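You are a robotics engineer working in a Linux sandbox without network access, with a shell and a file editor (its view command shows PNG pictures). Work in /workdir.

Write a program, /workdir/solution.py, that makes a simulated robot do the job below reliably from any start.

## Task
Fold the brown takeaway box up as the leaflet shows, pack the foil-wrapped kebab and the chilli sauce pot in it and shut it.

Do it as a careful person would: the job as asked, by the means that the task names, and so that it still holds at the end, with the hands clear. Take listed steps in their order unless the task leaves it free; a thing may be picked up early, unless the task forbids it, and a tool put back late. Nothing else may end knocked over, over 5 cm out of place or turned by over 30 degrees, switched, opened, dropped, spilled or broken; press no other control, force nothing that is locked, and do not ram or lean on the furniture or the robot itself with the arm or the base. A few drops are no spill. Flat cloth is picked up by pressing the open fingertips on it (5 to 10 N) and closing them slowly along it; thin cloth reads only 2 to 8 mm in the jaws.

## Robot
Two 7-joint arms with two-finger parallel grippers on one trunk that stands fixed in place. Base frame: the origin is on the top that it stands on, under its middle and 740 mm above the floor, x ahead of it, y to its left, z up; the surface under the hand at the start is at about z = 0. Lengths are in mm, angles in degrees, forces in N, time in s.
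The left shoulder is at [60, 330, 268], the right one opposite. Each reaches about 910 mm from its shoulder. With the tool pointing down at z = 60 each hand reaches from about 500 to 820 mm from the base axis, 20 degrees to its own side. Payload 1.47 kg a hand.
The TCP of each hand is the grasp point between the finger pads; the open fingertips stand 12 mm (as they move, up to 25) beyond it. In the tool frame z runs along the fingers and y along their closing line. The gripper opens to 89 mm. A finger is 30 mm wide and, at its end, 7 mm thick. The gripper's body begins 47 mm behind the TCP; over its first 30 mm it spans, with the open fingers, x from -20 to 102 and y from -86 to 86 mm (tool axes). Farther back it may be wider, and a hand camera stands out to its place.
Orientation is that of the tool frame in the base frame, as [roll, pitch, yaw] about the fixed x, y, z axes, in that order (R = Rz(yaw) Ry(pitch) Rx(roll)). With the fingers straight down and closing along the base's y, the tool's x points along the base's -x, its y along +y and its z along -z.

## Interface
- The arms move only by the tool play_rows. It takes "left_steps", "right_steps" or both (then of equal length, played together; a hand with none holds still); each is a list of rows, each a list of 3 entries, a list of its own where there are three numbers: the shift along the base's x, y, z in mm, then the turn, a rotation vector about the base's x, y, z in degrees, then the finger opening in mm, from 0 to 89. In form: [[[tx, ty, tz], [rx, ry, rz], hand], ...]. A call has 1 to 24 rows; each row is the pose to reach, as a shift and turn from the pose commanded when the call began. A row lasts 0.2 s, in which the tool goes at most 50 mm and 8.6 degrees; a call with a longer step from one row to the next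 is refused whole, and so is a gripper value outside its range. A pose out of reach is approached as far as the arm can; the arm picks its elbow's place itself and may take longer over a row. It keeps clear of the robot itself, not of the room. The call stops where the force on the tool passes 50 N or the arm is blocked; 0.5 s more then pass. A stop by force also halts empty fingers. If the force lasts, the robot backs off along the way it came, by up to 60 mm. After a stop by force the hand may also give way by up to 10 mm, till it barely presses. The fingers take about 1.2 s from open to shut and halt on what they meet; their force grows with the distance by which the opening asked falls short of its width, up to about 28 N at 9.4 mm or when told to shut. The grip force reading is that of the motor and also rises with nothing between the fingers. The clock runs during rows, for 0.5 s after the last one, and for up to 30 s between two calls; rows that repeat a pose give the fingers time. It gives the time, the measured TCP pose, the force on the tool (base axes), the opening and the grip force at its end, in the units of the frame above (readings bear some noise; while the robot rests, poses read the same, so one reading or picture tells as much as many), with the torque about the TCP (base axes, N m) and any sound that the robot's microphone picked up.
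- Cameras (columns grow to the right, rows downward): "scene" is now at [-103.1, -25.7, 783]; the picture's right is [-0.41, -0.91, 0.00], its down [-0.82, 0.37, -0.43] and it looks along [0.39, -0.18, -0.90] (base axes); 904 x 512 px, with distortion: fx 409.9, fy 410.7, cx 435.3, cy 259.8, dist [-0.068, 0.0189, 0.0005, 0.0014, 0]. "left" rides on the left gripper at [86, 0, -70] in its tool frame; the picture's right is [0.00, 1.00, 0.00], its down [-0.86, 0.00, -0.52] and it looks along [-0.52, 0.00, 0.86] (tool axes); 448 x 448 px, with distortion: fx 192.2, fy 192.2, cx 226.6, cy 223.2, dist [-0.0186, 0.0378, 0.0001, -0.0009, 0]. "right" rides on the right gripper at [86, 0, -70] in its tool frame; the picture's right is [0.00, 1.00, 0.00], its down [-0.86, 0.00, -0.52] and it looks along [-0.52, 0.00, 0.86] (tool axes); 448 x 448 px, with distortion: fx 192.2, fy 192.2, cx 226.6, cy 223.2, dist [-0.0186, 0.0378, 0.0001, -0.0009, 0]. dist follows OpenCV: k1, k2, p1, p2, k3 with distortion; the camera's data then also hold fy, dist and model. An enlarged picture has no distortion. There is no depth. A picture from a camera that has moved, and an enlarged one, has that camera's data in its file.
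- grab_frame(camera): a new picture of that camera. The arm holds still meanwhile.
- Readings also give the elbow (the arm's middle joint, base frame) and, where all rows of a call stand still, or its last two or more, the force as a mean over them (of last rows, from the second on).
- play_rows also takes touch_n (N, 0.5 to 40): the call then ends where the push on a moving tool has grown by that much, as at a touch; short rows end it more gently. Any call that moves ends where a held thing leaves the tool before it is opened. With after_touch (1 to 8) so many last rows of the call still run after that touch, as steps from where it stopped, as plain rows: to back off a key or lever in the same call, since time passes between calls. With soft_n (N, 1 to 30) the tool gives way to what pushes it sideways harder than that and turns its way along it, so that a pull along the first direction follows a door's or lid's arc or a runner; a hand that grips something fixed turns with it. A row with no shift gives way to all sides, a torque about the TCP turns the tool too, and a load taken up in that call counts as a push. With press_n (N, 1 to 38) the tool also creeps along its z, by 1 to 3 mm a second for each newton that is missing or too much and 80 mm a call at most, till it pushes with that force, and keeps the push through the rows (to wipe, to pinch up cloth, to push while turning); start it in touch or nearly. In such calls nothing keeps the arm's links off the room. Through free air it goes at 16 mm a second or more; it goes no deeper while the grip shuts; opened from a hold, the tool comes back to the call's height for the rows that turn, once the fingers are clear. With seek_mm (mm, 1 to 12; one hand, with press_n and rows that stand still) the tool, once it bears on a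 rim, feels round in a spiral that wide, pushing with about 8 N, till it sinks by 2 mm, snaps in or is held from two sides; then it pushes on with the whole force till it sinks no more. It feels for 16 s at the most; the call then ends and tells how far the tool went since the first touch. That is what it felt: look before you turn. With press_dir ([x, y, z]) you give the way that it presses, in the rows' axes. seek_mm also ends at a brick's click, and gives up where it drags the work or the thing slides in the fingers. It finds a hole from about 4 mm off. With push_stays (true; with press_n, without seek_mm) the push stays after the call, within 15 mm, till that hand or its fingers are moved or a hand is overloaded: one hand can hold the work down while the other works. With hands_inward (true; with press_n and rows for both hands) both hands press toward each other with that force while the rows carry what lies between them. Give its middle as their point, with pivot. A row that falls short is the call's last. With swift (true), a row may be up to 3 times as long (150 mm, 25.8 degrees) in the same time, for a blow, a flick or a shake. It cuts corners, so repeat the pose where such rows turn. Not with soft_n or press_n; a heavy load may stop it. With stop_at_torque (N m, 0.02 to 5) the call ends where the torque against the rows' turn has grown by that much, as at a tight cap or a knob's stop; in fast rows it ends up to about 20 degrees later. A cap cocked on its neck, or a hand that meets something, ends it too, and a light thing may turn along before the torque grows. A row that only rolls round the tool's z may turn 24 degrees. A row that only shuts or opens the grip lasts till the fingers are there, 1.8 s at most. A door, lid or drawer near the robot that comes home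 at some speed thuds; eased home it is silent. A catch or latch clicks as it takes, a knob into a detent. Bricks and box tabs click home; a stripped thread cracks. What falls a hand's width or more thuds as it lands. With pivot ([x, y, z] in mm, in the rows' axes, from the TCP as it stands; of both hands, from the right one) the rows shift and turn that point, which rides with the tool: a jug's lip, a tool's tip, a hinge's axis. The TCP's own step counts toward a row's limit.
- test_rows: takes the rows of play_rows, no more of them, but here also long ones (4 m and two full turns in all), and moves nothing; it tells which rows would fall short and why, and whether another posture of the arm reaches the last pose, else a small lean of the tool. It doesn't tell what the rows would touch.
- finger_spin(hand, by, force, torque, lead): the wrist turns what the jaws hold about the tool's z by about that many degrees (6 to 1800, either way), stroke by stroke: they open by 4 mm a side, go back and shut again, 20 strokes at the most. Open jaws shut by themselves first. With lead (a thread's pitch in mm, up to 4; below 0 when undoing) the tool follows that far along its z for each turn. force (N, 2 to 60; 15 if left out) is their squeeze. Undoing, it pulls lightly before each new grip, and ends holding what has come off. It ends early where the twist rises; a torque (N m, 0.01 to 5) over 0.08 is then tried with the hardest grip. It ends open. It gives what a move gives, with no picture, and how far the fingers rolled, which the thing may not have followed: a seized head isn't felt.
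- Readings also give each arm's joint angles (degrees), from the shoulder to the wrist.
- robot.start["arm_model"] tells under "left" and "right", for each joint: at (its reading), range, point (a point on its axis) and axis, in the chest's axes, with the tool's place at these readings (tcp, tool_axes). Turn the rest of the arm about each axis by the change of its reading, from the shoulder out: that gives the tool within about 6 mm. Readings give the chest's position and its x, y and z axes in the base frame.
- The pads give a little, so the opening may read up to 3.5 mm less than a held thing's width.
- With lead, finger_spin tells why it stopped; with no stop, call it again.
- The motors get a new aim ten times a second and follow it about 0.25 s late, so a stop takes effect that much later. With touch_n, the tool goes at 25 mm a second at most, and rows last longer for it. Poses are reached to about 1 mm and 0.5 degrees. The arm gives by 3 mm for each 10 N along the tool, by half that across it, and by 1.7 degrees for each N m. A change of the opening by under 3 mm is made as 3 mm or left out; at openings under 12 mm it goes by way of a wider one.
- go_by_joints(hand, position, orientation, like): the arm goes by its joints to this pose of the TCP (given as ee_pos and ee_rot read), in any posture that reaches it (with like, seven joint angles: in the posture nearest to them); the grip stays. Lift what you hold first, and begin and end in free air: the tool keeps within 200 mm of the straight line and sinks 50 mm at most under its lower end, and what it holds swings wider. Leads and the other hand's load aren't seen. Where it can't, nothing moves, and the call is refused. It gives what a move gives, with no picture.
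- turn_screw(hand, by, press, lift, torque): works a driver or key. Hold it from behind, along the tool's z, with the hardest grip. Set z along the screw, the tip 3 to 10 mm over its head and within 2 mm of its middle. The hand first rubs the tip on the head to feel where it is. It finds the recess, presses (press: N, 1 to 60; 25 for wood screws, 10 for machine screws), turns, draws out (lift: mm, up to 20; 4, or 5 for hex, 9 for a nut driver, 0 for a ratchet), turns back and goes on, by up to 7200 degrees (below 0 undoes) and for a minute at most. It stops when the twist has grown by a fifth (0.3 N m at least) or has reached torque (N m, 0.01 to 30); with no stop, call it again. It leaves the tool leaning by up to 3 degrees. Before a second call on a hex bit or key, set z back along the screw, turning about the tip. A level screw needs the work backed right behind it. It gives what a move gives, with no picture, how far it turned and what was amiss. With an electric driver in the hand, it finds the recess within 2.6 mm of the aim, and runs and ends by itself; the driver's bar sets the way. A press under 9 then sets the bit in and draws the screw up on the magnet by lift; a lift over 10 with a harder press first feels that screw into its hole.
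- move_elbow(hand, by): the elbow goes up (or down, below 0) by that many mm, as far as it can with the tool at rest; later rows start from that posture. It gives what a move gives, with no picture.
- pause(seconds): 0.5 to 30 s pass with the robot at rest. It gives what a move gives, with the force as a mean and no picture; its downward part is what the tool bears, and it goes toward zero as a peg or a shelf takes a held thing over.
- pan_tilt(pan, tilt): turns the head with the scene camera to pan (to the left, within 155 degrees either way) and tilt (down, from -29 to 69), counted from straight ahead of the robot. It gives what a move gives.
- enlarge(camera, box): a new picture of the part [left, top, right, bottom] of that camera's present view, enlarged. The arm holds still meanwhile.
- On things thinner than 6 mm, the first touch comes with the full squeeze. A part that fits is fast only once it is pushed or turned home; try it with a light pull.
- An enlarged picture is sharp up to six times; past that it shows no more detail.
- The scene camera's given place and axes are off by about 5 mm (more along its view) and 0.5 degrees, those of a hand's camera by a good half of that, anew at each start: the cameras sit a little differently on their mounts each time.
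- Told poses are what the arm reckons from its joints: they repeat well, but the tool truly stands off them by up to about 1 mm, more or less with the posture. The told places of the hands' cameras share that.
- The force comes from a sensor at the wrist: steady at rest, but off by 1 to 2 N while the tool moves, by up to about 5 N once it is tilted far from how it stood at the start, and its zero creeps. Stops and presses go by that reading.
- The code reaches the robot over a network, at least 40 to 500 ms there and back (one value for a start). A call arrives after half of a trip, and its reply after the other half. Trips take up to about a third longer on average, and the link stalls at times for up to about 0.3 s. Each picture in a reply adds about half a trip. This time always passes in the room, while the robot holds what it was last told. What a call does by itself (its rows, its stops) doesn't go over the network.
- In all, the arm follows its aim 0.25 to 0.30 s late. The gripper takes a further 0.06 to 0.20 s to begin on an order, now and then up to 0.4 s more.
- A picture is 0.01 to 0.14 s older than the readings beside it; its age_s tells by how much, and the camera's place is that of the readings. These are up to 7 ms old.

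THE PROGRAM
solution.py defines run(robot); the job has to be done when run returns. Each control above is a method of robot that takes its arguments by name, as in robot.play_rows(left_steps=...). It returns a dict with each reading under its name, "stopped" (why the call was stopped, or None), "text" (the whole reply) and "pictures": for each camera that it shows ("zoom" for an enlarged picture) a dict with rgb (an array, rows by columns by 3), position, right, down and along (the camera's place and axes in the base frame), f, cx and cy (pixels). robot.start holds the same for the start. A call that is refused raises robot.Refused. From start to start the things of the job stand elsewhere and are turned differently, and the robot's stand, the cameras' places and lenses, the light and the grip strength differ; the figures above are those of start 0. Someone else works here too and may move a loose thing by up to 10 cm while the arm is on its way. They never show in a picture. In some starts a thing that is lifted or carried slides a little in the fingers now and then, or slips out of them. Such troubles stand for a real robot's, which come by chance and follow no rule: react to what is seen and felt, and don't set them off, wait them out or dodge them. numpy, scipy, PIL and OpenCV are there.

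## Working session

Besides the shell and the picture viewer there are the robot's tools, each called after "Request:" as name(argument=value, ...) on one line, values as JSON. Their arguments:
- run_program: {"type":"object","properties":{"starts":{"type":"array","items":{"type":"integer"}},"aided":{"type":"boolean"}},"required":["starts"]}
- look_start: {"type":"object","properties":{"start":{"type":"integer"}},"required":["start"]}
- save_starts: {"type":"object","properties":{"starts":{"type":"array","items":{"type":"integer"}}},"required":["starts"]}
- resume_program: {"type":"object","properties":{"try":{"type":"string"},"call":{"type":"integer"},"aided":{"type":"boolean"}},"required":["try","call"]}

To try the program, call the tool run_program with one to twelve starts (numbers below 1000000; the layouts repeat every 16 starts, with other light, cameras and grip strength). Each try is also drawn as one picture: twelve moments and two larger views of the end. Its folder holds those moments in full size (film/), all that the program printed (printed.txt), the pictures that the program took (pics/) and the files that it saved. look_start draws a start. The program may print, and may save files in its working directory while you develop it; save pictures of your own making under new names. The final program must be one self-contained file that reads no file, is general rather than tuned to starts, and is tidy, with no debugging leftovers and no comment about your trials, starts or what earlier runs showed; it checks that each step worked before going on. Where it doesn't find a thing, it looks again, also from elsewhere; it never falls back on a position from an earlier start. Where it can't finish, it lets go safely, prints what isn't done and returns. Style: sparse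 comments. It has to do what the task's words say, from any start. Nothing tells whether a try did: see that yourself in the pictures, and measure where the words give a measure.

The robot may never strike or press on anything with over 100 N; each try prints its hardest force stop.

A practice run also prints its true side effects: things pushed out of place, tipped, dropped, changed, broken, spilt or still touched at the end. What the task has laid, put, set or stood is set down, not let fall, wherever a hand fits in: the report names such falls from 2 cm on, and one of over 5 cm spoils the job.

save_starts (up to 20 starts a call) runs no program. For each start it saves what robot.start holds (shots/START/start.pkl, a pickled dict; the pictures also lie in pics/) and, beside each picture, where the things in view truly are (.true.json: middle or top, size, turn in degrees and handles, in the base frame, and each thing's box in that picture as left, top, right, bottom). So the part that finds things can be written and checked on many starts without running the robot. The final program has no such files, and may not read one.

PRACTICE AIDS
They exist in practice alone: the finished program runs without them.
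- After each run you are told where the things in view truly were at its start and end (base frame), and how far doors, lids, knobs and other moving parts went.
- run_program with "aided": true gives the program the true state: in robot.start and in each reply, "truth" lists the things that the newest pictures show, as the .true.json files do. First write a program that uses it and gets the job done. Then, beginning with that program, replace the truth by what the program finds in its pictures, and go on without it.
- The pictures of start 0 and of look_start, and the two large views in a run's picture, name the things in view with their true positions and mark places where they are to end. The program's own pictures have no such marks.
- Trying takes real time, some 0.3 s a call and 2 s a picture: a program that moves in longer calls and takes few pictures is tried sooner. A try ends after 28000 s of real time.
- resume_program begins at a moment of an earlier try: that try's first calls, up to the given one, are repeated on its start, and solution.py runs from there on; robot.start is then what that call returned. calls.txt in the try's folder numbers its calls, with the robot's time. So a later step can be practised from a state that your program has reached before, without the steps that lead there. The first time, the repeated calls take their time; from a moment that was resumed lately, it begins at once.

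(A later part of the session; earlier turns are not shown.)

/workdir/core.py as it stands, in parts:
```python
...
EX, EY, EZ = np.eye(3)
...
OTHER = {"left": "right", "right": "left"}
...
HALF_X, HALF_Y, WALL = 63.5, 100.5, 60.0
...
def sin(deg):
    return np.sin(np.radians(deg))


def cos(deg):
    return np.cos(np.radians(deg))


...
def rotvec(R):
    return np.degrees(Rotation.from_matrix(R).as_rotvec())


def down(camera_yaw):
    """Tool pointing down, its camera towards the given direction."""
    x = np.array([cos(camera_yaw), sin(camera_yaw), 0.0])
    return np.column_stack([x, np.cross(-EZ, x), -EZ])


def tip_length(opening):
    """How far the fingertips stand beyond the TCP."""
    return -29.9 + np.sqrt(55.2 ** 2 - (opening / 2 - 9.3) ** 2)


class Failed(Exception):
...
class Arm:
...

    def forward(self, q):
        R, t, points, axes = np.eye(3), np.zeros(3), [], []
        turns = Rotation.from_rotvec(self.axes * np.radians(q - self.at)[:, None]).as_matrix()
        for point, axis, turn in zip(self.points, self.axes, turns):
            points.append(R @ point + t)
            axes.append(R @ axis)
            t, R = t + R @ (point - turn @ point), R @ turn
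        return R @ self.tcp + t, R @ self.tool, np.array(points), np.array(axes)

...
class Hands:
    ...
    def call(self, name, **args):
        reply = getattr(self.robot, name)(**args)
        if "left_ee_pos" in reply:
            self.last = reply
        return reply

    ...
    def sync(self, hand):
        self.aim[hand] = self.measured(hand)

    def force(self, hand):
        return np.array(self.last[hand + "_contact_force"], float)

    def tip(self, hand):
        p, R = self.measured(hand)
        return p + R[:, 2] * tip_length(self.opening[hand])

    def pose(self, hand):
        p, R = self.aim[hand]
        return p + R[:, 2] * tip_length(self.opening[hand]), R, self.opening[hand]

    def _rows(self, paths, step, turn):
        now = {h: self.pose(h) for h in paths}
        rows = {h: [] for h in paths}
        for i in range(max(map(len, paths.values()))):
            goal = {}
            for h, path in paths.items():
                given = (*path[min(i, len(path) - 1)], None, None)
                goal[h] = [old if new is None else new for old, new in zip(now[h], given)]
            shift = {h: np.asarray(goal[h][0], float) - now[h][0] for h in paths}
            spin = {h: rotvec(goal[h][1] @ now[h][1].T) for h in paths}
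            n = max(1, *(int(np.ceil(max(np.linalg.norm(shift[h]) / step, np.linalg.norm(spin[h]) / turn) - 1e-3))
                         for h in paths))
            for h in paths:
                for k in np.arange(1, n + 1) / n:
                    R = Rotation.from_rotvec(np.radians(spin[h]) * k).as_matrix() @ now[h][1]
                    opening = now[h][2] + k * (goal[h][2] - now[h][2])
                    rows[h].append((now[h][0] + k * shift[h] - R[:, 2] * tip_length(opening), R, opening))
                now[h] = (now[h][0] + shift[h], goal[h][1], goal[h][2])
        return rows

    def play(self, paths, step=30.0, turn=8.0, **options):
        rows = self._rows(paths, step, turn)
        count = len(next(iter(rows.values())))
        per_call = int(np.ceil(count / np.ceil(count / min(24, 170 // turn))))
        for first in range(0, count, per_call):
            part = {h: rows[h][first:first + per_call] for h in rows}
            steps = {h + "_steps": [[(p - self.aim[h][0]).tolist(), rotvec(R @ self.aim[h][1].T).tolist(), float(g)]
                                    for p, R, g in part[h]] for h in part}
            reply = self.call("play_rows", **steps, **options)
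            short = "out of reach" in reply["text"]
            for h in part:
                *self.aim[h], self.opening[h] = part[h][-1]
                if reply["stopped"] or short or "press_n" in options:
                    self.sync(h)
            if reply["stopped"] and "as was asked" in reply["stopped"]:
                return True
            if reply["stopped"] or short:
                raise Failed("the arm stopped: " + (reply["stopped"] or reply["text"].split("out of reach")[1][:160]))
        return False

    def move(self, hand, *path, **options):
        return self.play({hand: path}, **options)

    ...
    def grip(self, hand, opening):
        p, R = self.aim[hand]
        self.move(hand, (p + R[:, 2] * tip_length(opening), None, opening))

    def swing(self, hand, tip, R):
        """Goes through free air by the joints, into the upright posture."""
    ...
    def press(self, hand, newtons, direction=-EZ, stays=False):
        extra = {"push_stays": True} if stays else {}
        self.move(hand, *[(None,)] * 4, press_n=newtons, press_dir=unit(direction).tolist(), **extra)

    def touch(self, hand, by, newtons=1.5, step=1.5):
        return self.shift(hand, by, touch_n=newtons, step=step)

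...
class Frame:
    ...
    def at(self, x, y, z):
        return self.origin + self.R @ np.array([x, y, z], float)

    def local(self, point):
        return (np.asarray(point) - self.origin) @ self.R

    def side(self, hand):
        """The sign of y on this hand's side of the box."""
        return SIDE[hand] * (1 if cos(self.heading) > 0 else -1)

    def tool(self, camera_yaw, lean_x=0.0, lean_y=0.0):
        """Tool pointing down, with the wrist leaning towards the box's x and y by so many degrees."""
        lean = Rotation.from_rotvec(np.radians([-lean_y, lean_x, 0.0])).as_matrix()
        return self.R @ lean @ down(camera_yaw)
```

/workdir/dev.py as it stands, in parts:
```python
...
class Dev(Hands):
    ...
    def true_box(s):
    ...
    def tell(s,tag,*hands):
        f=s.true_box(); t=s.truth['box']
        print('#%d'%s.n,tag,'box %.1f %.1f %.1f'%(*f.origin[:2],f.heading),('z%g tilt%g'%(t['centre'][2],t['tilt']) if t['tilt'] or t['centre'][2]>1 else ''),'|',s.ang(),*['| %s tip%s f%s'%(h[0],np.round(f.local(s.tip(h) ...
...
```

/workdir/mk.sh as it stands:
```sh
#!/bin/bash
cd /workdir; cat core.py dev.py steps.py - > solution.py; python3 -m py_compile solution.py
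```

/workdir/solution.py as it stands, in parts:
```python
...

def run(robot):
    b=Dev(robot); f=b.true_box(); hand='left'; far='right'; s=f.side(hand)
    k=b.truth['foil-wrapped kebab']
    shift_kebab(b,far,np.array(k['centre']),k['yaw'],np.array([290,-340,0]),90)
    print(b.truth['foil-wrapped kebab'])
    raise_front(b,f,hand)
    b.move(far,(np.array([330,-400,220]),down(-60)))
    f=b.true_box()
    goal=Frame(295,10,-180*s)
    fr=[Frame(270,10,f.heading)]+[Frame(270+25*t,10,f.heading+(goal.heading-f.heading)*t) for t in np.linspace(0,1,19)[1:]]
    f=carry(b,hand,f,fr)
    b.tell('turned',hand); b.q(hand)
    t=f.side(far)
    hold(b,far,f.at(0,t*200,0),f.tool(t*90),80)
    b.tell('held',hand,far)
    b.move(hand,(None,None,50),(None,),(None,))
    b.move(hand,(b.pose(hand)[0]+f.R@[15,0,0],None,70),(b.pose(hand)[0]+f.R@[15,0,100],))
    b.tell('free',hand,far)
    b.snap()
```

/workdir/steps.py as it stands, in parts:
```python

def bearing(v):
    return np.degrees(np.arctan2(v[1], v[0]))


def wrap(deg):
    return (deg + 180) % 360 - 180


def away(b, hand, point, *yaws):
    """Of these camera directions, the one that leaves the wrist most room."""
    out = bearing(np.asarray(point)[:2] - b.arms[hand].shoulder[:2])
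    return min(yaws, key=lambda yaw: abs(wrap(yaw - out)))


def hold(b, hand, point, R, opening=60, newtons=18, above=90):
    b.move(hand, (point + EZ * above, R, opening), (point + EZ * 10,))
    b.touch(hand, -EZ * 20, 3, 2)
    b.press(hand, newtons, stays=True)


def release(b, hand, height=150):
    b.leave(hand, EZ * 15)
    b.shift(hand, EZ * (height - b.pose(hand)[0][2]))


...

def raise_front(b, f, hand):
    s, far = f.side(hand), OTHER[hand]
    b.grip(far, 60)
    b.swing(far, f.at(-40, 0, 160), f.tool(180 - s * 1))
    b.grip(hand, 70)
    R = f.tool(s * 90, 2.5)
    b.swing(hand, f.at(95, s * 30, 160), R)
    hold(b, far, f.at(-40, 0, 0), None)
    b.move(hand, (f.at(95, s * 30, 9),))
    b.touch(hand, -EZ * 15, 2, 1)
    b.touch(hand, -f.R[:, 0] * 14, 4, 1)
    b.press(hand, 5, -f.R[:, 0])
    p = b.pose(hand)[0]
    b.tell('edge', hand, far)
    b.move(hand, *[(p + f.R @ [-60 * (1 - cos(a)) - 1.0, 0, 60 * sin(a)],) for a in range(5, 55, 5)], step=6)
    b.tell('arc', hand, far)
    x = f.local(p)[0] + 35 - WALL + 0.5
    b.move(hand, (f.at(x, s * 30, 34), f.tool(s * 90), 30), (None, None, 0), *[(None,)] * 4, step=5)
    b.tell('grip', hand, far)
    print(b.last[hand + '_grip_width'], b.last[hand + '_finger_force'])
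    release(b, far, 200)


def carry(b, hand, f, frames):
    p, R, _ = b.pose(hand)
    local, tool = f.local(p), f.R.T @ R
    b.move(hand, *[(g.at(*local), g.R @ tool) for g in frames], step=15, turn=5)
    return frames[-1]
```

Request:
run_program(starts=[1], aided=true)

```text
start 1: the program crashed; ended at 12 s after 6 calls; force stops 0; side effects: tk roll is still touched; picture: runs/018_start1/film.png
truly, at the start (base frame, mm): brown takeaway box middle [207.0, 136.0, 1.0], turned 91.0 degrees; foil-wrapped kebab middle [280.0, -190.0, 15.0], turned 116.0 degrees; brown takeaway box inside top [203.0, 136.0, 2.0], turned 91.0 degrees; chilli sauce pot middle [213.0, 473.0, 14.0], turned -95.0 degrees; pickle pot middle [85.0, 490.0, 14.0], turned 90.0 degrees; brown takeaway box left front ear middle [302.0, 12.0, 1.0], turned to -0.0 degrees (shut 90.0, open 0.0); brown takeaway box front wall middle [300.0, 139.0, 1.0], turned to 0.0 degrees (shut 90.0, open 0.0); brown takeaway box left outer wall middle [210.0, 6.0, 1.0], turned to 0.0 degrees (shut 90.0, open 0.0); brown takeaway box left wall top middle [211.0, -27.0, 1.0], turned to 0.0 degrees (shut 90.0, open 0.0); garlic sauce pot middle [285.0, 490.0, 14.0], turned 90.0 degrees; brown takeaway box left inner wall middle [212.0, -59.0, 1.0], turned to 0.0 degrees (shut 90.0, open 0.0); brown takeaway box right front ear middle [295.0, 266.0, 1.0], turned to -0.0 degrees (shut 90.0, open 0.0); brown takeaway box right outer wall middle [203.0, 267.0, 1.0], turned to 0.0 degrees (shut 90.0, open 0.0); brown takeaway box left back ear middle [118.0, 7.0, 1.0], turned to 0.0 degrees (shut 90.0, open 0.0); brown takeaway box back wall middle [113.0, 134.0, 1.0], turned to -0.0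 degrees (shut 90.0, open 0.0); brown takeaway box right wall top middle [203.0, 300.0, 1.0], turned to 0.0 degrees (shut 90.0, open 0.0)
truly, at the end (base frame, mm): brown takeaway box middle [207.0, 136.0, 1.0], turned 91.0 degrees; foil-wrapped kebab middle [288.0, -304.0, 22.0], turned -127.0 degrees; brown takeaway box inside top [203.0, 136.0, 2.0], turned 91.0 degrees; chilli sauce pot middle [213.0, 473.0, 14.0], turned -95.0 degrees; brown takeaway box left inner wall middle [212.0, -59.0, 1.0], turned to 0.0 degrees (shut 90.0, open 0.0); brown takeaway box left wall top middle [211.0, -27.0, 1.0], turned to 0.0 degrees (shut 90.0, open 0.0); brown takeaway box left front ear middle [302.0, 12.0, 1.0], turned to -0.0 degrees (shut 90.0, open 0.0); brown takeaway box left outer wall middle [210.0, 6.0, 1.0], turned to 0.0 degrees (shut 90.0, open 0.0); pickle pot middle [85.0, 490.0, 14.0], turned 90.0 degrees; brown takeaway box left back ear middle [118.0, 7.0, 1.0], turned to 0.0 degrees (shut 90.0, open 0.0); garlic sauce pot middle [285.0, 490.0, 14.0], turned 90.0 degrees; brown takeaway box left lid wing middle [22.0, 17.0, 1.0], turned to 0.0 degrees (shut 90.0, open 0.0); brown takeaway box front wall middle [300.0, 139.0, 1.0], turned to 0.0 degrees (shut 90.0, open 0.0)
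truly, parts that move: brown takeaway box left front ear turns from 90 (shut) to 0 (open) degrees: -0 at the start, -0 to -0 on the way, -0 at the end; brown takeaway box front wall turns from 90 (shut) to 0 (open) degrees: 0 at the start, 0 to 0 on the way, 0 at the end; brown takeaway box left outer wall turns from 90 (shut) to 0 (open) degrees: 0 at the start, 0 to 0 on the way, 0 at the end; brown takeaway box left wall top turns from 90 (shut) to 0 (open) degrees: 0 at the start, 0 to 0 on the way, 0 at the end; brown takeaway box left inner wall turns from 90 (shut) to 0 (open) degrees: 0 at the start, 0 to 0 on the way, 0 at the end; brown takeaway box right front ear turns from 90 (shut) to 0 (open) degrees: -0 at the start, -0 to -0 on the way, -0 at the end; brown takeaway box right outer wall turns from 90 (shut) to 0 (open) degrees: 0 at the start, 0 to 0 on the way, 0 at the end; brown takeaway box left back ear turns from 90 (shut) to 0 (open) degrees: 0 at the start, 0 to 0 on the way, 0 at the end
grip 38.7 16.8
   [6] right hand out of reach, approached as far as the arm can: row 6 (row 6: joint 7 at its end (1 is at the shoulder); short by 6.0 mm and 6.0 degrees)
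Traceback (most recent call last):
  File "solution.py", line 312, in run
    shift_kebab(b,far,np.array(k['centre']),k['yaw'],np.array([290,-340,0]),90)
    ~~~~~~~~~~~^^^^^^^^^^^^^^^^^^^^^^^^^^^^^^^^^^^^^^^^^^^^^^^^^^^^^^^^^^^^^^^^
  File "solution.py", line 275, in shift_kebab
    b.move(hand, (np.r_[at[:2], 12],), (np.r_[to[:2], 12], R), (np.r_[to[:2], 4],), step=20)
    ~~~~~~^^^^^^^^^^^^^^^^^^^^^^^^^^^^^^^^^^^^^^^^^^^^^^^^^^^^^^^^^^^^^^^^^^^^^^^^^^^^^^^^^^
  File "solution.py", line 157, in move
    return self.play({hand: path}, **options)
           ~~~~~~~~~^^^^^^^^^^^^^^^^^^^^^^^^^
  File "solution.py", line 153, in play
    raise Failed("the arm stopped: " + (reply["stopped"] or reply["text"].split("out of reach")[1][:160]))
<run_path>.Failed: the arm stopped: , approached as far as the arm can: row 6 (row 6: joint 7 at its end (1 is at the shoulder); short by 6.0 mm and 6.0 degrees)
right joints allow a turn about th
```

```bash
cd /workdir && python3 - <<'EOF'
s=open('core.py').read()
old=s[s.index("    def _rows(self"):s.index("    def play(self")]
new='''    def _turn(self, hand, start, end):
        """Lean and camera direction at the start, and their change by the way that the wrist can go."""
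        (lean0, yaw0), (lean1, yaw1) = split(start[1]), split(end[1])
        out0, out1 = (self.arms[hand].outward(pose[0]) for pose in (start, end))
        by = wrap(yaw1 - out1) - wrap(yaw0 - out0) + wrap(out1 - out0)
        if abs(by) > 330:
            by = wrap(by)
        return np.r_[lean0[:2], yaw0], np.r_[(lean1 - lean0)[:2], by]

    def _rows(self, paths, step, turn):
        now = {h: self.pose(h) for h in paths}
        rows = {h: [] for h in paths}
        for i in range(max(map(len, paths.values()))):
            goal = {}
            for h, path in paths.items():
                given = (*path[min(i, len(path) - 1)], None, None)
                goal[h] = [old if new is None else new for old, new in zip(now[h], given)]
            shift = {h: np.asarray(goal[h][0], float) - now[h][0] for h in paths}
            turns = {h: self._turn(h, now[h], goal[h]) for h in paths}
            n = max(1, *(int(np.ceil(max(np.linalg.norm(shift[h]) / step,
                                         (np.hypot(*turns[h][1][:2]) + abs(turns[h][1][2])) / turn) - 1e-3))
                         for h in paths))
            for h in paths:
                for k in np.arange(1, n + 1) / n:
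                    a, b, yaw = turns[h][0] + k * turns[h][1]
                    R = Rotation.from_rotvec(np.radians([a, b, 0])).as_matrix() @ down(yaw)
                    opening = now[h][2] + k * (goal[h][2] - now[h][2])
                    rows[h].append((now[h][0] + k * shift[h] - R[:, 2] * tip_length(opening), R, opening))
                now[h] = (now[h][0] + shift[h], goal[h][1], goal[h][2])
        return rows

'''
s=s.replace(old,new)
s=s.replace('''def tip_length(opening):''','''def bearing(v):
    return np.degrees(np.arctan2(v[1], v[0]))


def wrap(deg):
    return (deg + 180) % 360 - 180


def split(R):
    """A tool's rotation as a lean (rotation vector) and the direction of its camera."""
    axis = np.cross(-EZ, R[:, 2])
    lean = axis / max(1e-9, np.linalg.norm(axis)) * np.arctan2(np.linalg.norm(axis), -R[2, 2])
    return np.degrees(lean), bearing(Rotation.from_rotvec(-lean).apply(R[:, 0]))


def tip_length(opening):''')
s=s.replace('''    def forward(self, q):''','''    def outward(self, point):
        return bearing(np.asarray(point)[:2] - self.shoulder[:2])

    def forward(self, q):''')
open('core.py','w').write(s)
s=open('steps.py').read()
s=s[s.index('def away('):]
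s=s.replace("out = bearing(np.asarray(point)[:2] - b.arms[hand].shoulder[:2])","out = b.arms[hand].outward(point)")
open('steps.py','w').write('\n\n'+s)
r=open('solution.py').read(); open('run.py','w').write(r[r.index('def run(robot)'):])
EOF
./mk.sh < run.py
```

```text
(no output)
```

Request:
run_program(starts=[1], aided=true)

```text
start 1: the program crashed; ended at 48 s after 22 calls; force stops 0; side effects: none; picture: runs/019_start1/film.png
truly, at the start (base frame, mm): brown takeaway box middle [207.0, 136.0, 1.0], turned 91.0 degrees; foil-wrapped kebab middle [280.0, -190.0, 15.0], turned 116.0 degrees; brown takeaway box inside top [203.0, 136.0, 2.0], turned 91.0 degrees; chilli sauce pot middle [213.0, 473.0, 14.0], turned -95.0 degrees; pickle pot middle [85.0, 490.0, 14.0], turned 90.0 degrees; brown takeaway box left front ear middle [302.0, 12.0, 1.0], turned to -0.0 degrees (shut 90.0, open 0.0); brown takeaway box front wall middle [300.0, 139.0, 1.0], turned to 0.0 degrees (shut 90.0, open 0.0); brown takeaway box left outer wall middle [210.0, 6.0, 1.0], turned to 0.0 degrees (shut 90.0, open 0.0); brown takeaway box left wall top middle [211.0, -27.0, 1.0], turned to 0.0 degrees (shut 90.0, open 0.0); garlic sauce pot middle [285.0, 490.0, 14.0], turned 90.0 degrees; brown takeaway box left inner wall middle [212.0, -59.0, 1.0], turned to 0.0 degrees (shut 90.0, open 0.0); brown takeaway box right front ear middle [295.0, 266.0, 1.0], turned to -0.0 degrees (shut 90.0, open 0.0); brown takeaway box right outer wall middle [203.0, 267.0, 1.0], turned to 0.0 degrees (shut 90.0, open 0.0); brown takeaway box left back ear middle [118.0, 7.0, 1.0], turned to 0.0 degrees (shut 90.0, open 0.0); brown takeaway box back wall middle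 [113.0, 134.0, 1.0], turned to -0.0 degrees (shut 90.0, open 0.0); brown takeaway box right wall top middle [203.0, 300.0, 1.0], turned to 0.0 degrees (shut 90.0, open 0.0)
truly, at the end (base frame, mm): brown takeaway box middle [206.0, 137.0, 1.0], turned 92.0 degrees; foil-wrapped kebab middle [291.0, -340.0, 15.0], turned -90.0 degrees; brown takeaway box inside top [202.0, 137.0, 2.0], turned 92.0 degrees; chilli sauce pot middle [213.0, 473.0, 14.0], turned -95.0 degrees; brown takeaway box back wall middle [113.0, 134.0, 1.0], turned to 0.0 degrees (shut 90.0, open 0.0); brown takeaway box front wall middle [299.0, 139.0, 1.0], turned to 0.2 degrees (shut 90.0, open 0.0); brown takeaway box right front ear middle [295.0, 266.0, 1.0], turned to -0.0 degrees (shut 90.0, open 0.0); brown takeaway box right outer wall middle [203.0, 268.0, 1.0], turned to 0.0 degrees (shut 90.0, open 0.0); brown takeaway box left back ear middle [118.0, 8.0, 1.0], turned to 0.0 degrees (shut 90.0, open 0.0); brown takeaway box left outer wall middle [210.0, 6.0, 1.0], turned to 0.0 degrees (shut 90.0, open 0.0); brown takeaway box right back ear middle [111.0, 261.0, 1.0], turned to 0.0 degrees (shut 90.0, open 0.0); brown takeaway box lid middle [20.0, 132.0, 1.0], turned to -0.0 degrees (shut 90.0, open 0.0); brown takeaway box right wall top middle [202.0, 300.0, 1.0], turned to -0.0 degrees (shut 90.0, open 0.0); brown takeaway box left front ear middle [301.0, 13.0, 1.0], turned to 0.0 degrees (shut 90.0, open 0.0); brown takeaway box left wall top middle [210.0, -26.0, 1.0], turned to -0.0 degrees (shut 90.0, open 0.0); brown takeaway box right inner wall middle [201.0, 332.0, 1.0], turned to -0.0 degrees (shut 90.0, open 0.0)
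truly, parts that move: brown takeaway box left front ear turns from 90 (shut) to 0 (open) degrees: -0 at the start, -0 to -0 on the way, 0 at the end; brown takeaway box front wall turns from 90 (shut) to 0 (open) degrees: 0 at the start, 0 to 0.9 on the way, 0.2 at the end; brown takeaway box left outer wall turns from 90 (shut) to 0 (open) degrees: 0 at the start, 0 to 0 on the way, 0 at the end; brown takeaway box left wall top turns from 90 (shut) to 0 (open) degrees: 0 at the start, 0 to 0 on the way, -0 at the end; brown takeaway box left inner wall turns from 90 (shut) to 0 (open) degrees: 0 at the start, 0 to 0 on the way, 0 at the end; brown takeaway box right front ear turns from 90 (shut) to 0 (open) degrees: -0 at the start, -0 to -0 on the way, -0 at the end; brown takeaway box right outer wall turns from 90 (shut) to 0 (open) degrees: 0 at the start, 0 to 0 on the way, 0 at the end; brown takeaway box left back ear turns from 90 (shut) to 0 (open) degrees: 0 at the start, 0 to 0 on the way, 0 at the end
grip 38.7 16.8
{'name': 'foil-wrapped kebab', 'centre': [291.0, -340.0, 15.0], 'size': [140.0, 40.0, 30.0], 'yaw': -90.0, 'tilt': 0, 'foot_top_z': [0.0, 30.0]}
#19 edge box 206.6 137.0 1.5  |  | l tip[87.6, 29.5, 1.8] f[5.0, 0.6, -0.3] | r tip[-40.1, 0.9, 0.7] f[-1.9, -5.6, 17.8]
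#20 arc box 206.6 137.0 1.5  |  | l tip[64.0, 29.8, 46.4] f[1.9, 0.2, -1.0] | r tip[-40.2, 1.1, 0.8] f[-2.0, -5.5, 18.0]
   [21] the left wrist leant on something, up to 9 N
#21 grip box 206.6 137.2 1.4  |  | l tip[62.6, 29.1, 34.7] f[4.5, 0.6, 1.7] | r tip[-40.0, 1.0, 0.5] f[-1.9, -5.0, 17.6]
0.0 23.0
   [22] right hand out of reach, approached as far as the arm can: row 2 (row 2: the arm would meet the other arm; short by 4.0 mm and 0.0 degrees) | stopped in row 2 (right hand): the held thing left the too
Traceback (most recent call last):
  File "solution.py", line 336, in run
    raise_front(b,f,hand)
    ~~~~~~~~~~~^^^^^^^^^^
  File "solution.py", line 322, in raise_front
    release(b, far, 200)
    ~~~~~~~^^^^^^^^^^^^^
  File "solution.py", line 285, in release
    b.leave(hand, EZ * 15)
    ~~~~~~~^^^^^^^^^^^^^^^
  File "solution.py", line 214, in leave
    self.shift(hand, by, step=10)
    ~~~~~~~~~~^^^^^^^^^^^^^^^^^^^
  File "solution.py", line 189, in shift
    return self.move(hand, (self.pose(hand)[0] + by,), **options)
           ~~~~~~~~~^^^^^^^^^^^^^^^^^^^^^^^^^^^^^^^^^^^^^^^^^^^^^
  File "solution.py", line 186, in move
    return self.play({hand: path}, **options)
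           ~~~~~~~~~^^^^^^^^^^^^^^^^^^^^^^^^^
  File "solution.py", line 182, in play
    raise Failed("the arm stopped: " + (reply["stopped"] or reply["text"].split("out of reach")[1][:160]))
<run_path>.Failed: the arm stopped: stopped in row 2 (right hand): the held thing left the tool; the commanded pose is now the measured one
```

```bash
cd /workdir && python3 - <<'EOF'
s=open('core.py').read()
old=s[s.index("    def play(self"):s.index("    def move(self")]
new='''    def play(self, paths, step=30.0, turn=8.0, loaded=False, **options):
        """Plays the paths together. True if a touch that was asked for ended them."""
        rows = self._rows(paths, step, turn)
        while count := len(next(iter(rows.values()))):
            size = int(np.ceil(count / np.ceil(count / min(24, 170 // turn))))
            steps = {h + "_steps": [[(p - self.aim[h][0]).tolist(), rotvec(R @ self.aim[h][1].T).tolist(), float(g)]
                                    for p, R, g in rows[h][:size]] for h in rows}
            reply = self.call("play_rows", **steps, **options)
            stopped, short = reply["stopped"] or "", "out of reach" in reply["text"]
            for h in rows:
                *self.aim[h], self.opening[h] = rows[h][size - 1]
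                if stopped or short or "press_n" in options:
                    self.sync(h)
            if "as was asked" in stopped:
                return True
            if "held thing left" in stopped and not loaded and not short:
                size = int(np.argmin([sum(np.linalg.norm(rows[h][i][0] - self.aim[h][0]) +
                                          5 * np.linalg.norm(rotvec(rows[h][i][1] @ self.aim[h][1].T)) for h in rows)
                                      for i in range(size)]))
            elif stopped or short:
                raise Failed("the arm stopped: " + (stopped or reply["text"].split("out of reach")[1][:160]))
            rows = {h: rows[h][size:] for h in rows}
        return False

'''
s=s.replace(old,new)
open('core.py','w').write(s)
EOF
./mk.sh <<'EOF'
def run(robot):
    b=Dev(robot); f=b.true_box(); hand='left'; far='right'; s=f.side(hand)
    b.grip(far,85)
    b.swing(far, f.at(-45, 0, 160), f.tool(179))
    b.grip(hand, 0)
    b.swing(hand, f.at(145, s * 30, 160), f.tool(0))
    hold(b,far,f.at(-45,0,0),f.tool(179,-3),85)
    b.tell('held',far)
    for name,yaw,op,lean,off in (('pad',s*90,70,2.5,-35),('narrow',0,0,-1,15)):
      for push,dz,pr in ((5,5,0),(9,5,0),(5,1.5,0),(9,1.5,0),(6,1.5,1),(6,4,1)):
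        f=b.true_box()
        R=f.tool(yaw,lean)
        b.move(hand,(f.at(128+off,s*30,40),R,op),(f.at(128+off,s*30,9),))
        b.touch(hand,-EZ*15,2,1); z0=b.tip(hand)[2]
        b.touch(hand,-f.R[:,0]*12,4,1); z1=b.tip(hand)[2]
        b.press(hand,push,-f.R[:,0]); z2=b.tip(hand)[2]
        p=b.pose(hand)[0]
        o=dict(press_n=push,press_dir=(-f.R[:,0]).tolist()) if pr else {}
        b.move(hand,*[(p+f.R@[-(60-np.sqrt(3600-z*z))-(0 if pr else 1.0),0,z],) for z in np.arange(dz,12.1,dz)],step=6,**o)
        b.tell('%s %s dz%s pr%d z %.1f %.1f %.1f'%(name,push,dz,pr,z0,z1,z2),hand)
        b.move(hand,(p+f.R@[8,0,15],),(p+f.R@[8,0,40],)); b.sync(hand)
EOF
```

```text
(no output)
```

Request:
run_program(starts=[1], aided=true)

```text
start 1: the program ran to its end; ended at 143 s after 79 calls; force stops 0; side effects: tk box is still touched; picture: runs/020_start1/film.png
truly, at the start (base frame, mm): brown takeaway box middle [207.0, 136.0, 1.0], turned 91.0 degrees; foil-wrapped kebab middle [280.0, -190.0, 15.0], turned 116.0 degrees; brown takeaway box inside top [203.0, 136.0, 2.0], turned 91.0 degrees; chilli sauce pot middle [213.0, 473.0, 14.0], turned -95.0 degrees; pickle pot middle [85.0, 490.0, 14.0], turned 90.0 degrees; brown takeaway box left front ear middle [302.0, 12.0, 1.0], turned to -0.0 degrees (shut 90.0, open 0.0); brown takeaway box front wall middle [300.0, 139.0, 1.0], turned to 0.0 degrees (shut 90.0, open 0.0); brown takeaway box left outer wall middle [210.0, 6.0, 1.0], turned to 0.0 degrees (shut 90.0, open 0.0); brown takeaway box left wall top middle [211.0, -27.0, 1.0], turned to 0.0 degrees (shut 90.0, open 0.0); garlic sauce pot middle [285.0, 490.0, 14.0], turned 90.0 degrees; brown takeaway box left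 inner wall middle [212.0, -59.0, 1.0], turned to 0.0 degrees (shut 90.0, open 0.0); brown takeaway box right front ear middle [295.0, 266.0, 1.0], turned to -0.0 degrees (shut 90.0, open 0.0); brown takeaway box right outer wall middle [203.0, 267.0, 1.0], turned to 0.0 degrees (shut 90.0, open 0.0); brown takeaway box left back ear middle [118.0, 7.0, 1.0], turned to 0.0 degrees (shut 90.0, open 0.0); brown takeaway box back wall middle [113.0, 134.0, 1.0], turned to -0.0 degrees (shut 90.0, open 0.0); brown takeaway box right wall top middle [203.0, 300.0, 1.0], turned to 0.0 degrees (shut 90.0, open 0.0)
truly, at the end (base frame, mm): brown takeaway box middle [205.0, 140.0, 1.0], turned 92.0 degrees; foil-wrapped kebab middle [280.0, -190.0, 15.0], turned 116.0 degrees; brown takeaway box inside top [201.0, 140.0, 2.0], turned 92.0 degrees; chilli sauce pot middle [213.0, 473.0, 14.0], turned -95.0 degrees; brown takeaway box back wall middle [111.0, 137.0, 1.0], turned to 0.1 degrees (shut 90.0, open 0.0); brown takeaway box front wall middle [298.0, 143.0, 1.0], turned to 0.0 degrees (shut 90.0, open 0.0); brown takeaway box right front ear middle [293.0, 269.0, 1.0], turned to -0.0 degrees (shut 90.0, open 0.0); brown takeaway box right back ear middle [109.0, 264.0, 1.0], turned to 0.0 degrees (shut 90.0, open 0.0); brown takeaway box left back ear middle [116.0, 11.0, 1.0], turned to 0.1 degrees (shut 90.0, open 0.0); brown takeaway box right outer wall middle [201.0, 271.0, 1.0], turned to 0.0 degrees (shut 90.0, open 0.0); brown takeaway box left outer wall middle [208.0, 9.0, 1.0], turned to 0.0 degrees (shut 90.0, open 0.0); brown takeaway box lid middle [19.0, 135.0, 1.0], turned to -0.1 degrees (shut 90.0, open 0.0); brown takeaway box right wall top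 middle [200.0, 303.0, 1.0], turned to -0.0 degrees (shut 90.0, open 0.0); brown takeaway box left wall top middle [209.0, -23.0, 1.0], turned to -0.0 degrees (shut 90.0, open 0.0); brown takeaway box left front ear middle [300.0, 16.0, 1.0], turned to -0.0 degrees (shut 90.0, open 0.0); brown takeaway box right lid wing middle [13.0, 250.0, 1.0], turned to 0.1 degrees (shut 90.0, open 0.0)
truly, parts that move: brown takeaway box left front ear turns from 90 (shut) to 0 (open) degrees: -0 at the start, -0 to 0.1 on the way, -0 at the end; brown takeaway box front wall turns from 90 (shut) to 0 (open) degrees: 0 at the start, -0.1 to 9.3 on the way, 0 at the end; brown takeaway box left outer wall turns from 90 (shut) to 0 (open) degrees: 0 at the start, 0 to 0.2 on the way, 0 at the end; brown takeaway box left wall top turns from 90 (shut) to 0 (open) degrees: 0 at the start, 0 to 0 on the way, -0 at the end; brown takeaway box left inner wall turns from 90 (shut) to 0 (open) degrees: 0 at the start, 0 to 0 on the way, 0 at the end; brown takeaway box right front ear turns from 90 (shut) to 0 (open) degrees: -0 at the start, -0 to -0 on the way, -0 at the end; brown takeaway box right outer wall turns from 90 (shut) to 0 (open) degrees: 0 at the start, 0 to 0.1 on the way, 0 at the end; brown takeaway box left back ear turns from 90 (shut) to 0 (open) degrees: 0 at the start, 0 to 0.1 on the way, 0.1 at the end
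#7 held box 206.6 136.6 1.4  |  | r tip[-44.1, 1.9, 0.0] f[-0.6, -5.5, 18.1]
#12 pad 5 dz5 pr0 z 1.0 2.1 1.7 box 206.4 137.0 1.5 z3 tilt1 | front=6 | l tip[86.3, 29.4, 11.9] f[6.6, 2.4, 0.0]
#18 pad 9 dz5 pr0 z 1.4 2.5 2.8 box 205.2 137.6 1.5 z2 tilt1 | front=8 | l tip[85.7, 29.1, 12.4] f[8.8, 3.3, 0.0]
#24 pad 5 dz1.5 pr0 z 1.2 2.0 2.2 box 204.6 137.8 1.4 z3 tilt1 | front=8 | l tip[86.0, 29.4, 14.4] f[7.2, 2.8, -0.2]
#30 pad 9 dz1.5 pr0 z 1.1 1.8 2.7 box 204.6 138.2 1.5 z3 tilt1 | front=9 | l tip[85.4, 29.7, 14.4] f[8.7, 3.6, 0.2]
#36 pad 6 dz1.5 pr1 z 1.4 1.7 1.9 box 204.6 138.6 1.5 z3 tilt2 | back=2 front=8 | l tip[86.1, 29.1, 13.7] f[5.0, 0.9, -0.4]
#42 pad 6 dz4 pr1 z 1.1 1.3 1.8 box 204.6 139.0 1.5 z3 tilt2 | back=2 front=7 | l tip[86.3, 29.1, 13.4] f[5.0, 0.6, -0.4]
#48 narrow 5 dz5 pr0 z -0.2 0.8 0.9 box 204.8 139.0 1.7 z3 tilt2 | back=2 front=6 | l tip[137.7, 29.6, 11.2] f[6.9, 1.0, -0.1]
#54 narrow 9 dz5 pr0 z -0.3 0.7 1.8 box 204.4 139.4 1.5 z2 tilt1 | front=8 | l tip[137.5, 29.8, 11.9] f[10.3, 3.3, 0.3]
#60 narrow 5 dz1.5 pr0 z -0.2 0.6 0.6 box 204.6 139.4 1.5 z3 tilt2 | back=2 front=8 | l tip[137.1, 29.9, 13.3] f[7.7, 3.2, 0.0]
#66 narrow 9 dz1.5 pr0 z -0.3 0.5 1.8 box 204.4 139.6 1.5 z2 tilt1 | front=9 | l tip[136.9, 29.1, 13.7] f[9.7, 2.4, 0.2]
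#72 narrow 6 dz1.5 pr1 z -0.5 0.6 0.5 box 204.4 140.0 1.5 z3 tilt2 | back=2 front=7 | l tip[137.5, 28.8, 13.0] f[5.7, -0.4, -0.2]
#78 narrow 6 dz4 pr1 z -0.2 0.4 0.3 box 204.6 140.0 1.5 z3 tilt2 | back=2 front=7 | l tip[137.5, 29.3, 12.3] f[5.9, 1.3, -0.5]
```

```bash
cd /workdir && python3 - <<'EOF'
s=open('steps.py').read()
old=s[s.index("def raise_front("):s.index("def carry(")]
new='''def catch_edge(b, hand, start, inward, length):
    """Lifts a flat flap by 12 mm, by the friction of a finger on its edge. Gives the pose where it met the edge."""
    for push in (7, 9, 11):
        b.move(hand, (start + EZ * 30,), (start + EZ * 9,))
        b.touch(hand, -EZ * 15, 2, 1)
        rest = b.force(hand)
        b.touch(hand, inward * 18, 4, 1)
        b.press(hand, push, inward)
        p = b.pose(hand)[0]
        b.move(hand, *[(p + inward * (1 + length - np.sqrt(length ** 2 - z * z)) + EZ * z,) for z in range(2, 13, 2)])
        print('catch', push, (rest - b.force(hand)) @ inward)
        if (rest - b.force(hand)) @ inward > 2.5:
            return p
    raise Failed("the flap could not be lifted")


def raise_front(b, f, hand):
    s, far = f.side(hand), OTHER[hand]
    b.grip(far, 85)
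    b.swing(far, f.at(-28, 0, 160), f.tool(180 - s * 1, -3))
    b.grip(hand, 70)
    b.swing(hand, f.at(97, s * 35, 160), f.tool(s * 90, 2.5))
    hold(b, far, f.at(-28, 0, 0), None, 85)
    p = f.local(catch_edge(b, hand, f.at(97, s * 35, 0), -f.R[:, 0], WALL))
    b.tell('edge', hand, far)
    hinge = p + [35 - WALL - 1, 0, -1.5]
    path = []
    for a in range(16, 53, 4):
        lean = 2.5 + (a - 12) * 0.35
        path.append((f.at(*(hinge + [WALL * cos(a) - 35 * cos(lean), 0, WALL * sin(a) + 35 * sin(lean)])), f.tool(s * 90, lean)))
    b.move(hand, *path, step=8)
    b.tell('arc', hand, far)
    b.move(hand, (f.at(*(hinge + [1 + 34 * sin(20), 0, 34 * cos(20)])), f.tool(s * 90, 20), 25), (None, None, 0), *[(None,)] * 4, step=5)
    b.tell('grip', hand, far)
    print(b.last[hand + '_grip_width'], b.last[hand + '_finger_force'])
    release(b, far, 200)


'''
s=s.replace(old,new)
open('steps.py','w').write(s)
EOF
./mk.sh < run.py
```

```text
(no output)
```

Request:
run_program(starts=[1], aided=true)

```text
start 1: the program ran to its end; ended at 85 s after 36 calls; force stops 0; side effects: none; picture: runs/021_start1/film.png
truly, at the start (base frame, mm): brown takeaway box middle [207.0, 136.0, 1.0], turned 91.0 degrees; foil-wrapped kebab middle [280.0, -190.0, 15.0], turned 116.0 degrees; brown takeaway box inside top [203.0, 136.0, 2.0], turned 91.0 degrees; chilli sauce pot middle [213.0, 473.0, 14.0], turned -95.0 degrees; pickle pot middle [85.0, 490.0, 14.0], turned 90.0 degrees; brown takeaway box left front ear middle [302.0, 12.0, 1.0], turned to -0.0 degrees (shut 90.0, open 0.0); brown takeaway box front wall middle [300.0, 139.0, 1.0], turned to 0.0 degrees (shut 90.0, open 0.0); brown takeaway box left outer wall middle [210.0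, 6.0, 1.0], turned to 0.0 degrees (shut 90.0, open 0.0); brown takeaway box left wall top middle [211.0, -27.0, 1.0], turned to 0.0 degrees (shut 90.0, open 0.0); garlic sauce pot middle [285.0, 490.0, 14.0], turned 90.0 degrees; brown takeaway box left inner wall middle [212.0, -59.0, 1.0], turned to 0.0 degrees (shut 90.0, open 0.0); brown takeaway box right front ear middle [295.0, 266.0, 1.0], turned to -0.0 degrees (shut 90.0, open 0.0); brown takeaway box right outer wall middle [203.0, 267.0, 1.0], turned to 0.0 degrees (shut 90.0, open 0.0); brown takeaway box left back ear middle [118.0, 7.0, 1.0], turned to 0.0 degrees (shut 90.0, open 0.0); brown takeaway box back wall middle [113.0, 134.0, 1.0], turned to -0.0 degrees (shut 90.0, open 0.0); brown takeaway box right wall top middle [203.0, 300.0, 1.0], turned to 0.0 degrees (shut 90.0, open 0.0)
truly, at the end (base frame, mm): brown takeaway box middle [204.0, 137.0, 1.0], turned 91.0 degrees; foil-wrapped kebab middle [291.0, -340.0, 15.0], turned -90.0 degrees; chilli sauce pot middle [213.0, 473.0, 14.0], turned -95.0 degrees; brown takeaway box left outer wall middle [207.0, 6.0, 1.0], turned to 0.1 degrees (shut 90.0, open 0.0); brown takeaway box left inner wall middle [209.0, -58.0, 1.0], turned to -0.0 degrees (shut 90.0, open 0.0); brown takeaway box left back ear middle [115.0, 8.0, 1.0], turned to 0.2 degrees (shut 90.0, open 0.0); brown takeaway box left front ear middle [297.0, 13.0, 12.0], turned to -0.0 degrees (shut 90.0, open 0.0); brown takeaway box left lid wing middle [19.0, 17.0, 1.0], turned to 0.1 degrees (shut 90.0, open 0.0); brown takeaway box back wall middle [110.0, 135.0, 1.0], turned to 0.3 degrees (shut 90.0, open 0.0); brown takeaway box front wall middle [295.0, 140.0, 12.0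], turned to 22.4 degrees (shut 90.0, open 0.0); brown takeaway box lid middle [18.0, 132.0, 1.0], turned to -0.4 degrees (shut 90.0, open 0.0); brown takeaway box right outer wall middle [201.0, 268.0, 1.0], turned to 0.5 degrees (shut 90.0, open 0.0); brown takeaway box right back ear middle [109.0, 262.0, 1.0], turned to 0.4 degrees (shut 90.0, open 0.0); brown takeaway box right front ear middle [290.0, 266.0, 12.0], turned to 0.0 degrees (shut 90.0, open 0.0); brown takeaway box tuck flap middle [-71.0, 130.0, 1.0], turned to 0.0 degrees (shut 90.0, open 0.0); brown takeaway box right wall top middle [200.0, 300.0, 2.0], turned to -0.0 degrees (shut 90.0, open 0.0)
truly, parts that move: brown takeaway box left front ear turns from 90 (shut) to 0 (open) degrees: -0 at the start, -0 to -0 on the way, -0 at the end; brown takeaway box front wall turns from 90 (shut) to 0 (open) degrees: 0 at the start, 0 to 51.2 on the way, 22.4 at the end; brown takeaway box left outer wall turns from 90 (shut) to 0 (open) degrees: 0 at the start, 0 to 0.1 on the way, 0.1 at the end; brown takeaway box left wall top turns from 90 (shut) to 0 (open) degrees: 0 at the start, -0.1 to 0 on the way, -0.1 at the end; brown takeaway box left inner wall turns from 90 (shut) to 0 (open) degrees: 0 at the start, 0 to 0 on the way, -0 at the end; brown takeaway box right front ear turns from 90 (shut) to 0 (open) degrees: -0 at the start, -0 to -0 on the way, 0 at the end; brown takeaway box right outer wall turns from 90 (shut) to 0 (open) degrees: 0 at the start, 0 to 0.6 on the way, 0.5 at the end; brown takeaway box left back ear turns from 90 (shut) to 0 (open) degrees: 0 at the start, 0 to 0.2 on the way, 0.2 at the end
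grip 38.7 16.8
{'name': 'foil-wrapped kebab', 'centre': [291.0, -340.0, 15.0], 'size': [140.0, 40.0, 30.0], 'yaw': -90.0, 'tilt': 0, 'foot_top_z': [0.0, 30.0]}
catch 7 7.363988646297887
#20 edge box 206.2 137.4 1.5  | front=13 | l tip[85.3, 34.0, 14.0] f[7.1, 2.7, -0.1] | r tip[-27.4, 1.6, -1.0] f[-1.9, -4.1, 17.6]
#21 arc box 205.8 137.6 1.6  | front=51 | l tip[64.5, 33.2, 57.8] f[4.2, -0.7, 1.8] | r tip[-27.2, 1.6, -1.0] f[-2.2, -3.8, 17.5]
#22 grip box 203.6 137.4 1.5  | front=22 | l tip[72.9, 34.3, 31.4] f[0.6, -0.2, -0.3] | r tip[-25.4, 1.2, -1.8] f[-2.8, -3.4, 16.8]
0.0 22.5
   [23] stopped in row 2 (right hand): the held thing left the tool; the commanded pose is now the measured one
#30 turned box 204.0 137.2 1.5  | front=22 | l tip[5.8, -161.2, 31.7] f[0.0, 0.2, 0.3]
   q left [48.5, 2.3, 24.7, 149.2, -44.5, 30.1, 21.6]
#33 held box 204.0 137.2 1.5  | front=22 | l tip[5.7, -161.6, 31.8] f[-0.1, 0.2, 0.4] | r tip[84.1, -329.4, -1.4] f[-3.0, -2.4, 14.2]
#35 free box 204.0 137.2 1.5  | front=22 | l tip[-9.1, -161.3, 131.8] f[-0.2, 0.2, 0.3] | r tip[84.1, -329.4, -1.7] f[-3.3, -2.8, 17.6]
```

```bash
cd /workdir && python3 - <<'EOF'
s=open('steps.py').read()
old=s[s.index("    hinge = p + [35 - WALL - 1"):s.index("    b.tell('grip'")]
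new='''    hinge = p + [35 - WALL - 1, 0, -1.5]

    def pad(radius, angle, lean, opening):
        at = hinge + [radius * cos(angle) - opening / 2 * cos(lean), 0, radius * sin(angle) + opening / 2 * sin(lean)]
        return f.at(*at), f.tool(s * 90, lean), opening

    b.move(hand, *[pad(WALL, a, 2.5, 70) for a in range(16, 49, 4)], step=8)
    b.tell('arc', hand, far)
    b.move(hand, pad(66, 35, 2.5, 70), pad(72, 15, 10, 70), pad(68, 5, 20, 70))
    b.tell('rest', hand, far)
    b.move(hand, pad(56, 7, 20, 70), *[pad(r, a, 20, 70) for r, a in ((50, 15), (47, 30), (44, 45))], step=5)
    b.tell('arc2', hand, far)
    b.move(hand, pad(40, 60, 20, 40), pad(35, 67, 20, 14), pad(35, 68.5, 20, 0), *[(None,)] * 4, step=5)
'''
s=s.replace(old,new)
s=s.replace("    release(b, far, 200)\n","    assert b.last[hand + '_grip_width'] > 0.3\n    release(b, far, 200)\n")
open('steps.py','w').write(s)
EOF
./mk.sh < run.py
```

```text
(no output)
```

Request:
run_program(starts=[1], aided=true)

```text
start 1: the program ran to its end; ended at 87 s after 38 calls; force stops 0; side effects: tk box right inner is still touched; picture: runs/022_start1/film.png
truly, at the start (base frame, mm): brown takeaway box middle [207.0, 136.0, 1.0], turned 91.0 degrees; foil-wrapped kebab middle [280.0, -190.0, 15.0], turned 116.0 degrees; brown takeaway box inside top [203.0, 136.0, 2.0], turned 91.0 degrees; chilli sauce pot middle [213.0, 473.0, 14.0], turned -95.0 degrees; pickle pot middle [85.0, 490.0, 14.0], turned 90.0 degrees; brown takeaway box left front ear middle [302.0, 12.0, 1.0], turned to -0.0 degrees (shut 90.0, open 0.0); brown takeaway box front wall middle [300.0, 139.0, 1.0], turned to 0.0 degrees (shut 90.0, open 0.0); brown takeaway box left outer wall middle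 [210.0, 6.0, 1.0], turned to 0.0 degrees (shut 90.0, open 0.0); brown takeaway box left wall top middle [211.0, -27.0, 1.0], turned to 0.0 degrees (shut 90.0, open 0.0); garlic sauce pot middle [285.0, 490.0, 14.0], turned 90.0 degrees; brown takeaway box left inner wall middle [212.0, -59.0, 1.0], turned to 0.0 degrees (shut 90.0, open 0.0); brown takeaway box right front ear middle [295.0, 266.0, 1.0], turned to -0.0 degrees (shut 90.0, open 0.0); brown takeaway box right outer wall middle [203.0, 267.0, 1.0], turned to 0.0 degrees (shut 90.0, open 0.0); brown takeaway box left back ear middle [118.0, 7.0, 1.0], turned to 0.0 degrees (shut 90.0, open 0.0); brown takeaway box back wall middle [113.0, 134.0, 1.0], turned to -0.0 degrees (shut 90.0, open 0.0); brown takeaway box right wall top middle [203.0, 300.0, 1.0], turned to 0.0 degrees (shut 90.0, open 0.0)
truly, at the end (base frame, mm): brown takeaway box middle [288.0, 11.0, 2.0], turned -90.0 degrees; foil-wrapped kebab middle [290.0, -339.0, 15.0], turned -90.0 degrees; chilli sauce pot middle [213.0, 473.0, 14.0], turned -95.0 degrees; brown takeaway box right inner wall middle [289.0, -184.0, 1.0], turned to 0.6 degrees (shut 90.0, open 0.0); brown takeaway box right wall top middle [289.0, -152.0, 1.0], turned to 0.1 degrees (shut 90.0, open 0.0); brown takeaway box right outer wall middle [289.0, -120.0, 1.0], turned to -0.7 degrees (shut 90.0, open 0.0); brown takeaway box right back ear middle [381.0, -115.0, 1.0], turned to 0.3 degrees (shut 90.0, open 0.0); brown takeaway box right front ear middle [202.0, -116.0, 19.0], turned to -0.0 degrees (shut 90.0, open 0.0); brown takeaway box front wall middle [201.0, 11.0, 19.0], turned to 36.1 degrees (shut 90.0, open 0.0); brown takeaway box right lid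 wing middle [477.0, -103.0, -1.0], turned to 0.2 degrees (shut 90.0, open 0.0); brown takeaway box left front ear middle [201.0, 138.0, 18.0], turned to -0.0 degrees (shut 90.0, open 0.0); brown takeaway box back wall middle [382.0, 12.0, 1.0], turned to -1.1 degrees (shut 90.0, open 0.0); brown takeaway box left outer wall middle [288.0, 142.0, 2.0], turned to 0.1 degrees (shut 90.0, open 0.0); brown takeaway box left wall top middle [288.0, 175.0, 2.0], turned to -0.0 degrees (shut 90.0, open 0.0); brown takeaway box lid middle [474.0, 12.0, -1.0], turned to -0.4 degrees (shut 90.0, open 0.0); brown takeaway box left back ear middle [380.0, 138.0, 1.0], turned to 0.2 degrees (shut 90.0, open 0.0)
truly, parts that move: brown takeaway box left front ear turns from 90 (shut) to 0 (open) degrees: -0 at the start, -0 to -0 on the way, -0 at the end; brown takeaway box front wall turns from 90 (shut) to 0 (open) degrees: 0 at the start, 0 to 71 on the way, 36.1 at the end; brown takeaway box left outer wall turns from 90 (shut) to 0 (open) degrees: 0 at the start, 0 to 0.2 on the way, 0.1 at the end; brown takeaway box left wall top turns from 90 (shut) to 0 (open) degrees: 0 at the start, 0 to 0 on the way, -0 at the end; brown takeaway box left inner wall turns from 90 (shut) to 0 (open) degrees: 0 at the start, 0 to 0 on the way, -0 at the end; brown takeaway box right front ear turns from 90 (shut) to 0 (open) degrees: -0 at the start, -0 to -0 on the way, -0 at the end; brown takeaway box right outer wall turns from 90 (shut) to 0 (open) degrees: 0 at the start, -1.2 to 0.3 on the way, -0.7 at the end; brown takeaway box left back ear turns from 90 (shut) to 0 (open) degrees: 0 at the start, 0 to 0.2 on the way, 0.2 at the end
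grip 38.7 14.8
{'name': 'foil-wrapped kebab', 'centre': [290.0, -339.0, 15.0], 'size': [140.0, 40.0, 30.0], 'yaw': -90.0, 'tilt': 0, 'foot_top_z': [0.0, 30.0]}
catch 7 8.280876530365333
#20 edge box 206.6 136.8 1.4  | front=13 | l tip[85.3, 34.1, 14.4] f[8.1, 3.6, -0.1] | r tip[-28.0, 1.3, 0.2] f[-2.2, -4.6, 18.1]
#21 arc box 206.2 137.4 1.6  | front=14 | l tip[65.7, 33.1, 45.3] f[7.6, 1.1, -3.9] | r tip[-28.4, 1.2, 1.1] f[-4.6, -5.8, 19.0]
#22 rest box 206.2 137.4 1.6  | front=14 | l tip[93.3, 33.4, 17.7] f[0.4, 0.4, -0.2] | r tip[-28.0, 1.5, -0.1] f[-2.5, -4.3, 18.3]
#23 arc2 box 206.2 137.6 1.6  | front=56 | l tip[57.6, 33.3, 42.9] f[3.4, 0.5, 0.5] | r tip[-28.1, 1.4, -0.1] f[-2.2, -4.1, 18.2]
#24 grip box 205.8 138.0 1.7  | front=71 | l tip[74.2, 33.1, 32.5] f[5.8, -0.6, -0.2] | r tip[-28.0, 1.3, -0.1] f[-2.3, -4.2, 18.2]
2.0 24.5
   [25] stopped in row 2 (right hand): the held thing left the tool; the commanded pose is now the measured one
#32 turned box 288.2 11.4 -179.9 z2 tilt1 | front=68 | l tip[75.2, 33.2, 32.8] f[0.2, -0.3, 0.7]
   q left [47.6, 1.8, 25.8, 149.5, -44.3, 30.3, 22.7]
#35 held box 288.2 11.2 -180.0 z2 tilt0 | front=69 | l tip[75.0, 33.3, 32.5] f[-0.1, -0.2, 0.2] | r tip[-7.9, 200.6, 0.1] f[2.5, 4.5, 17.3]
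#37 free box 288.2 11.4 -179.9 z2 tilt0 | front=36 | l tip[90.2, 33.8, 133.2] f[-0.0, -0.3, 0.4] | r tip[-7.7, 200.8, 0.0] f[3.3, 4.8, 18.0]
```

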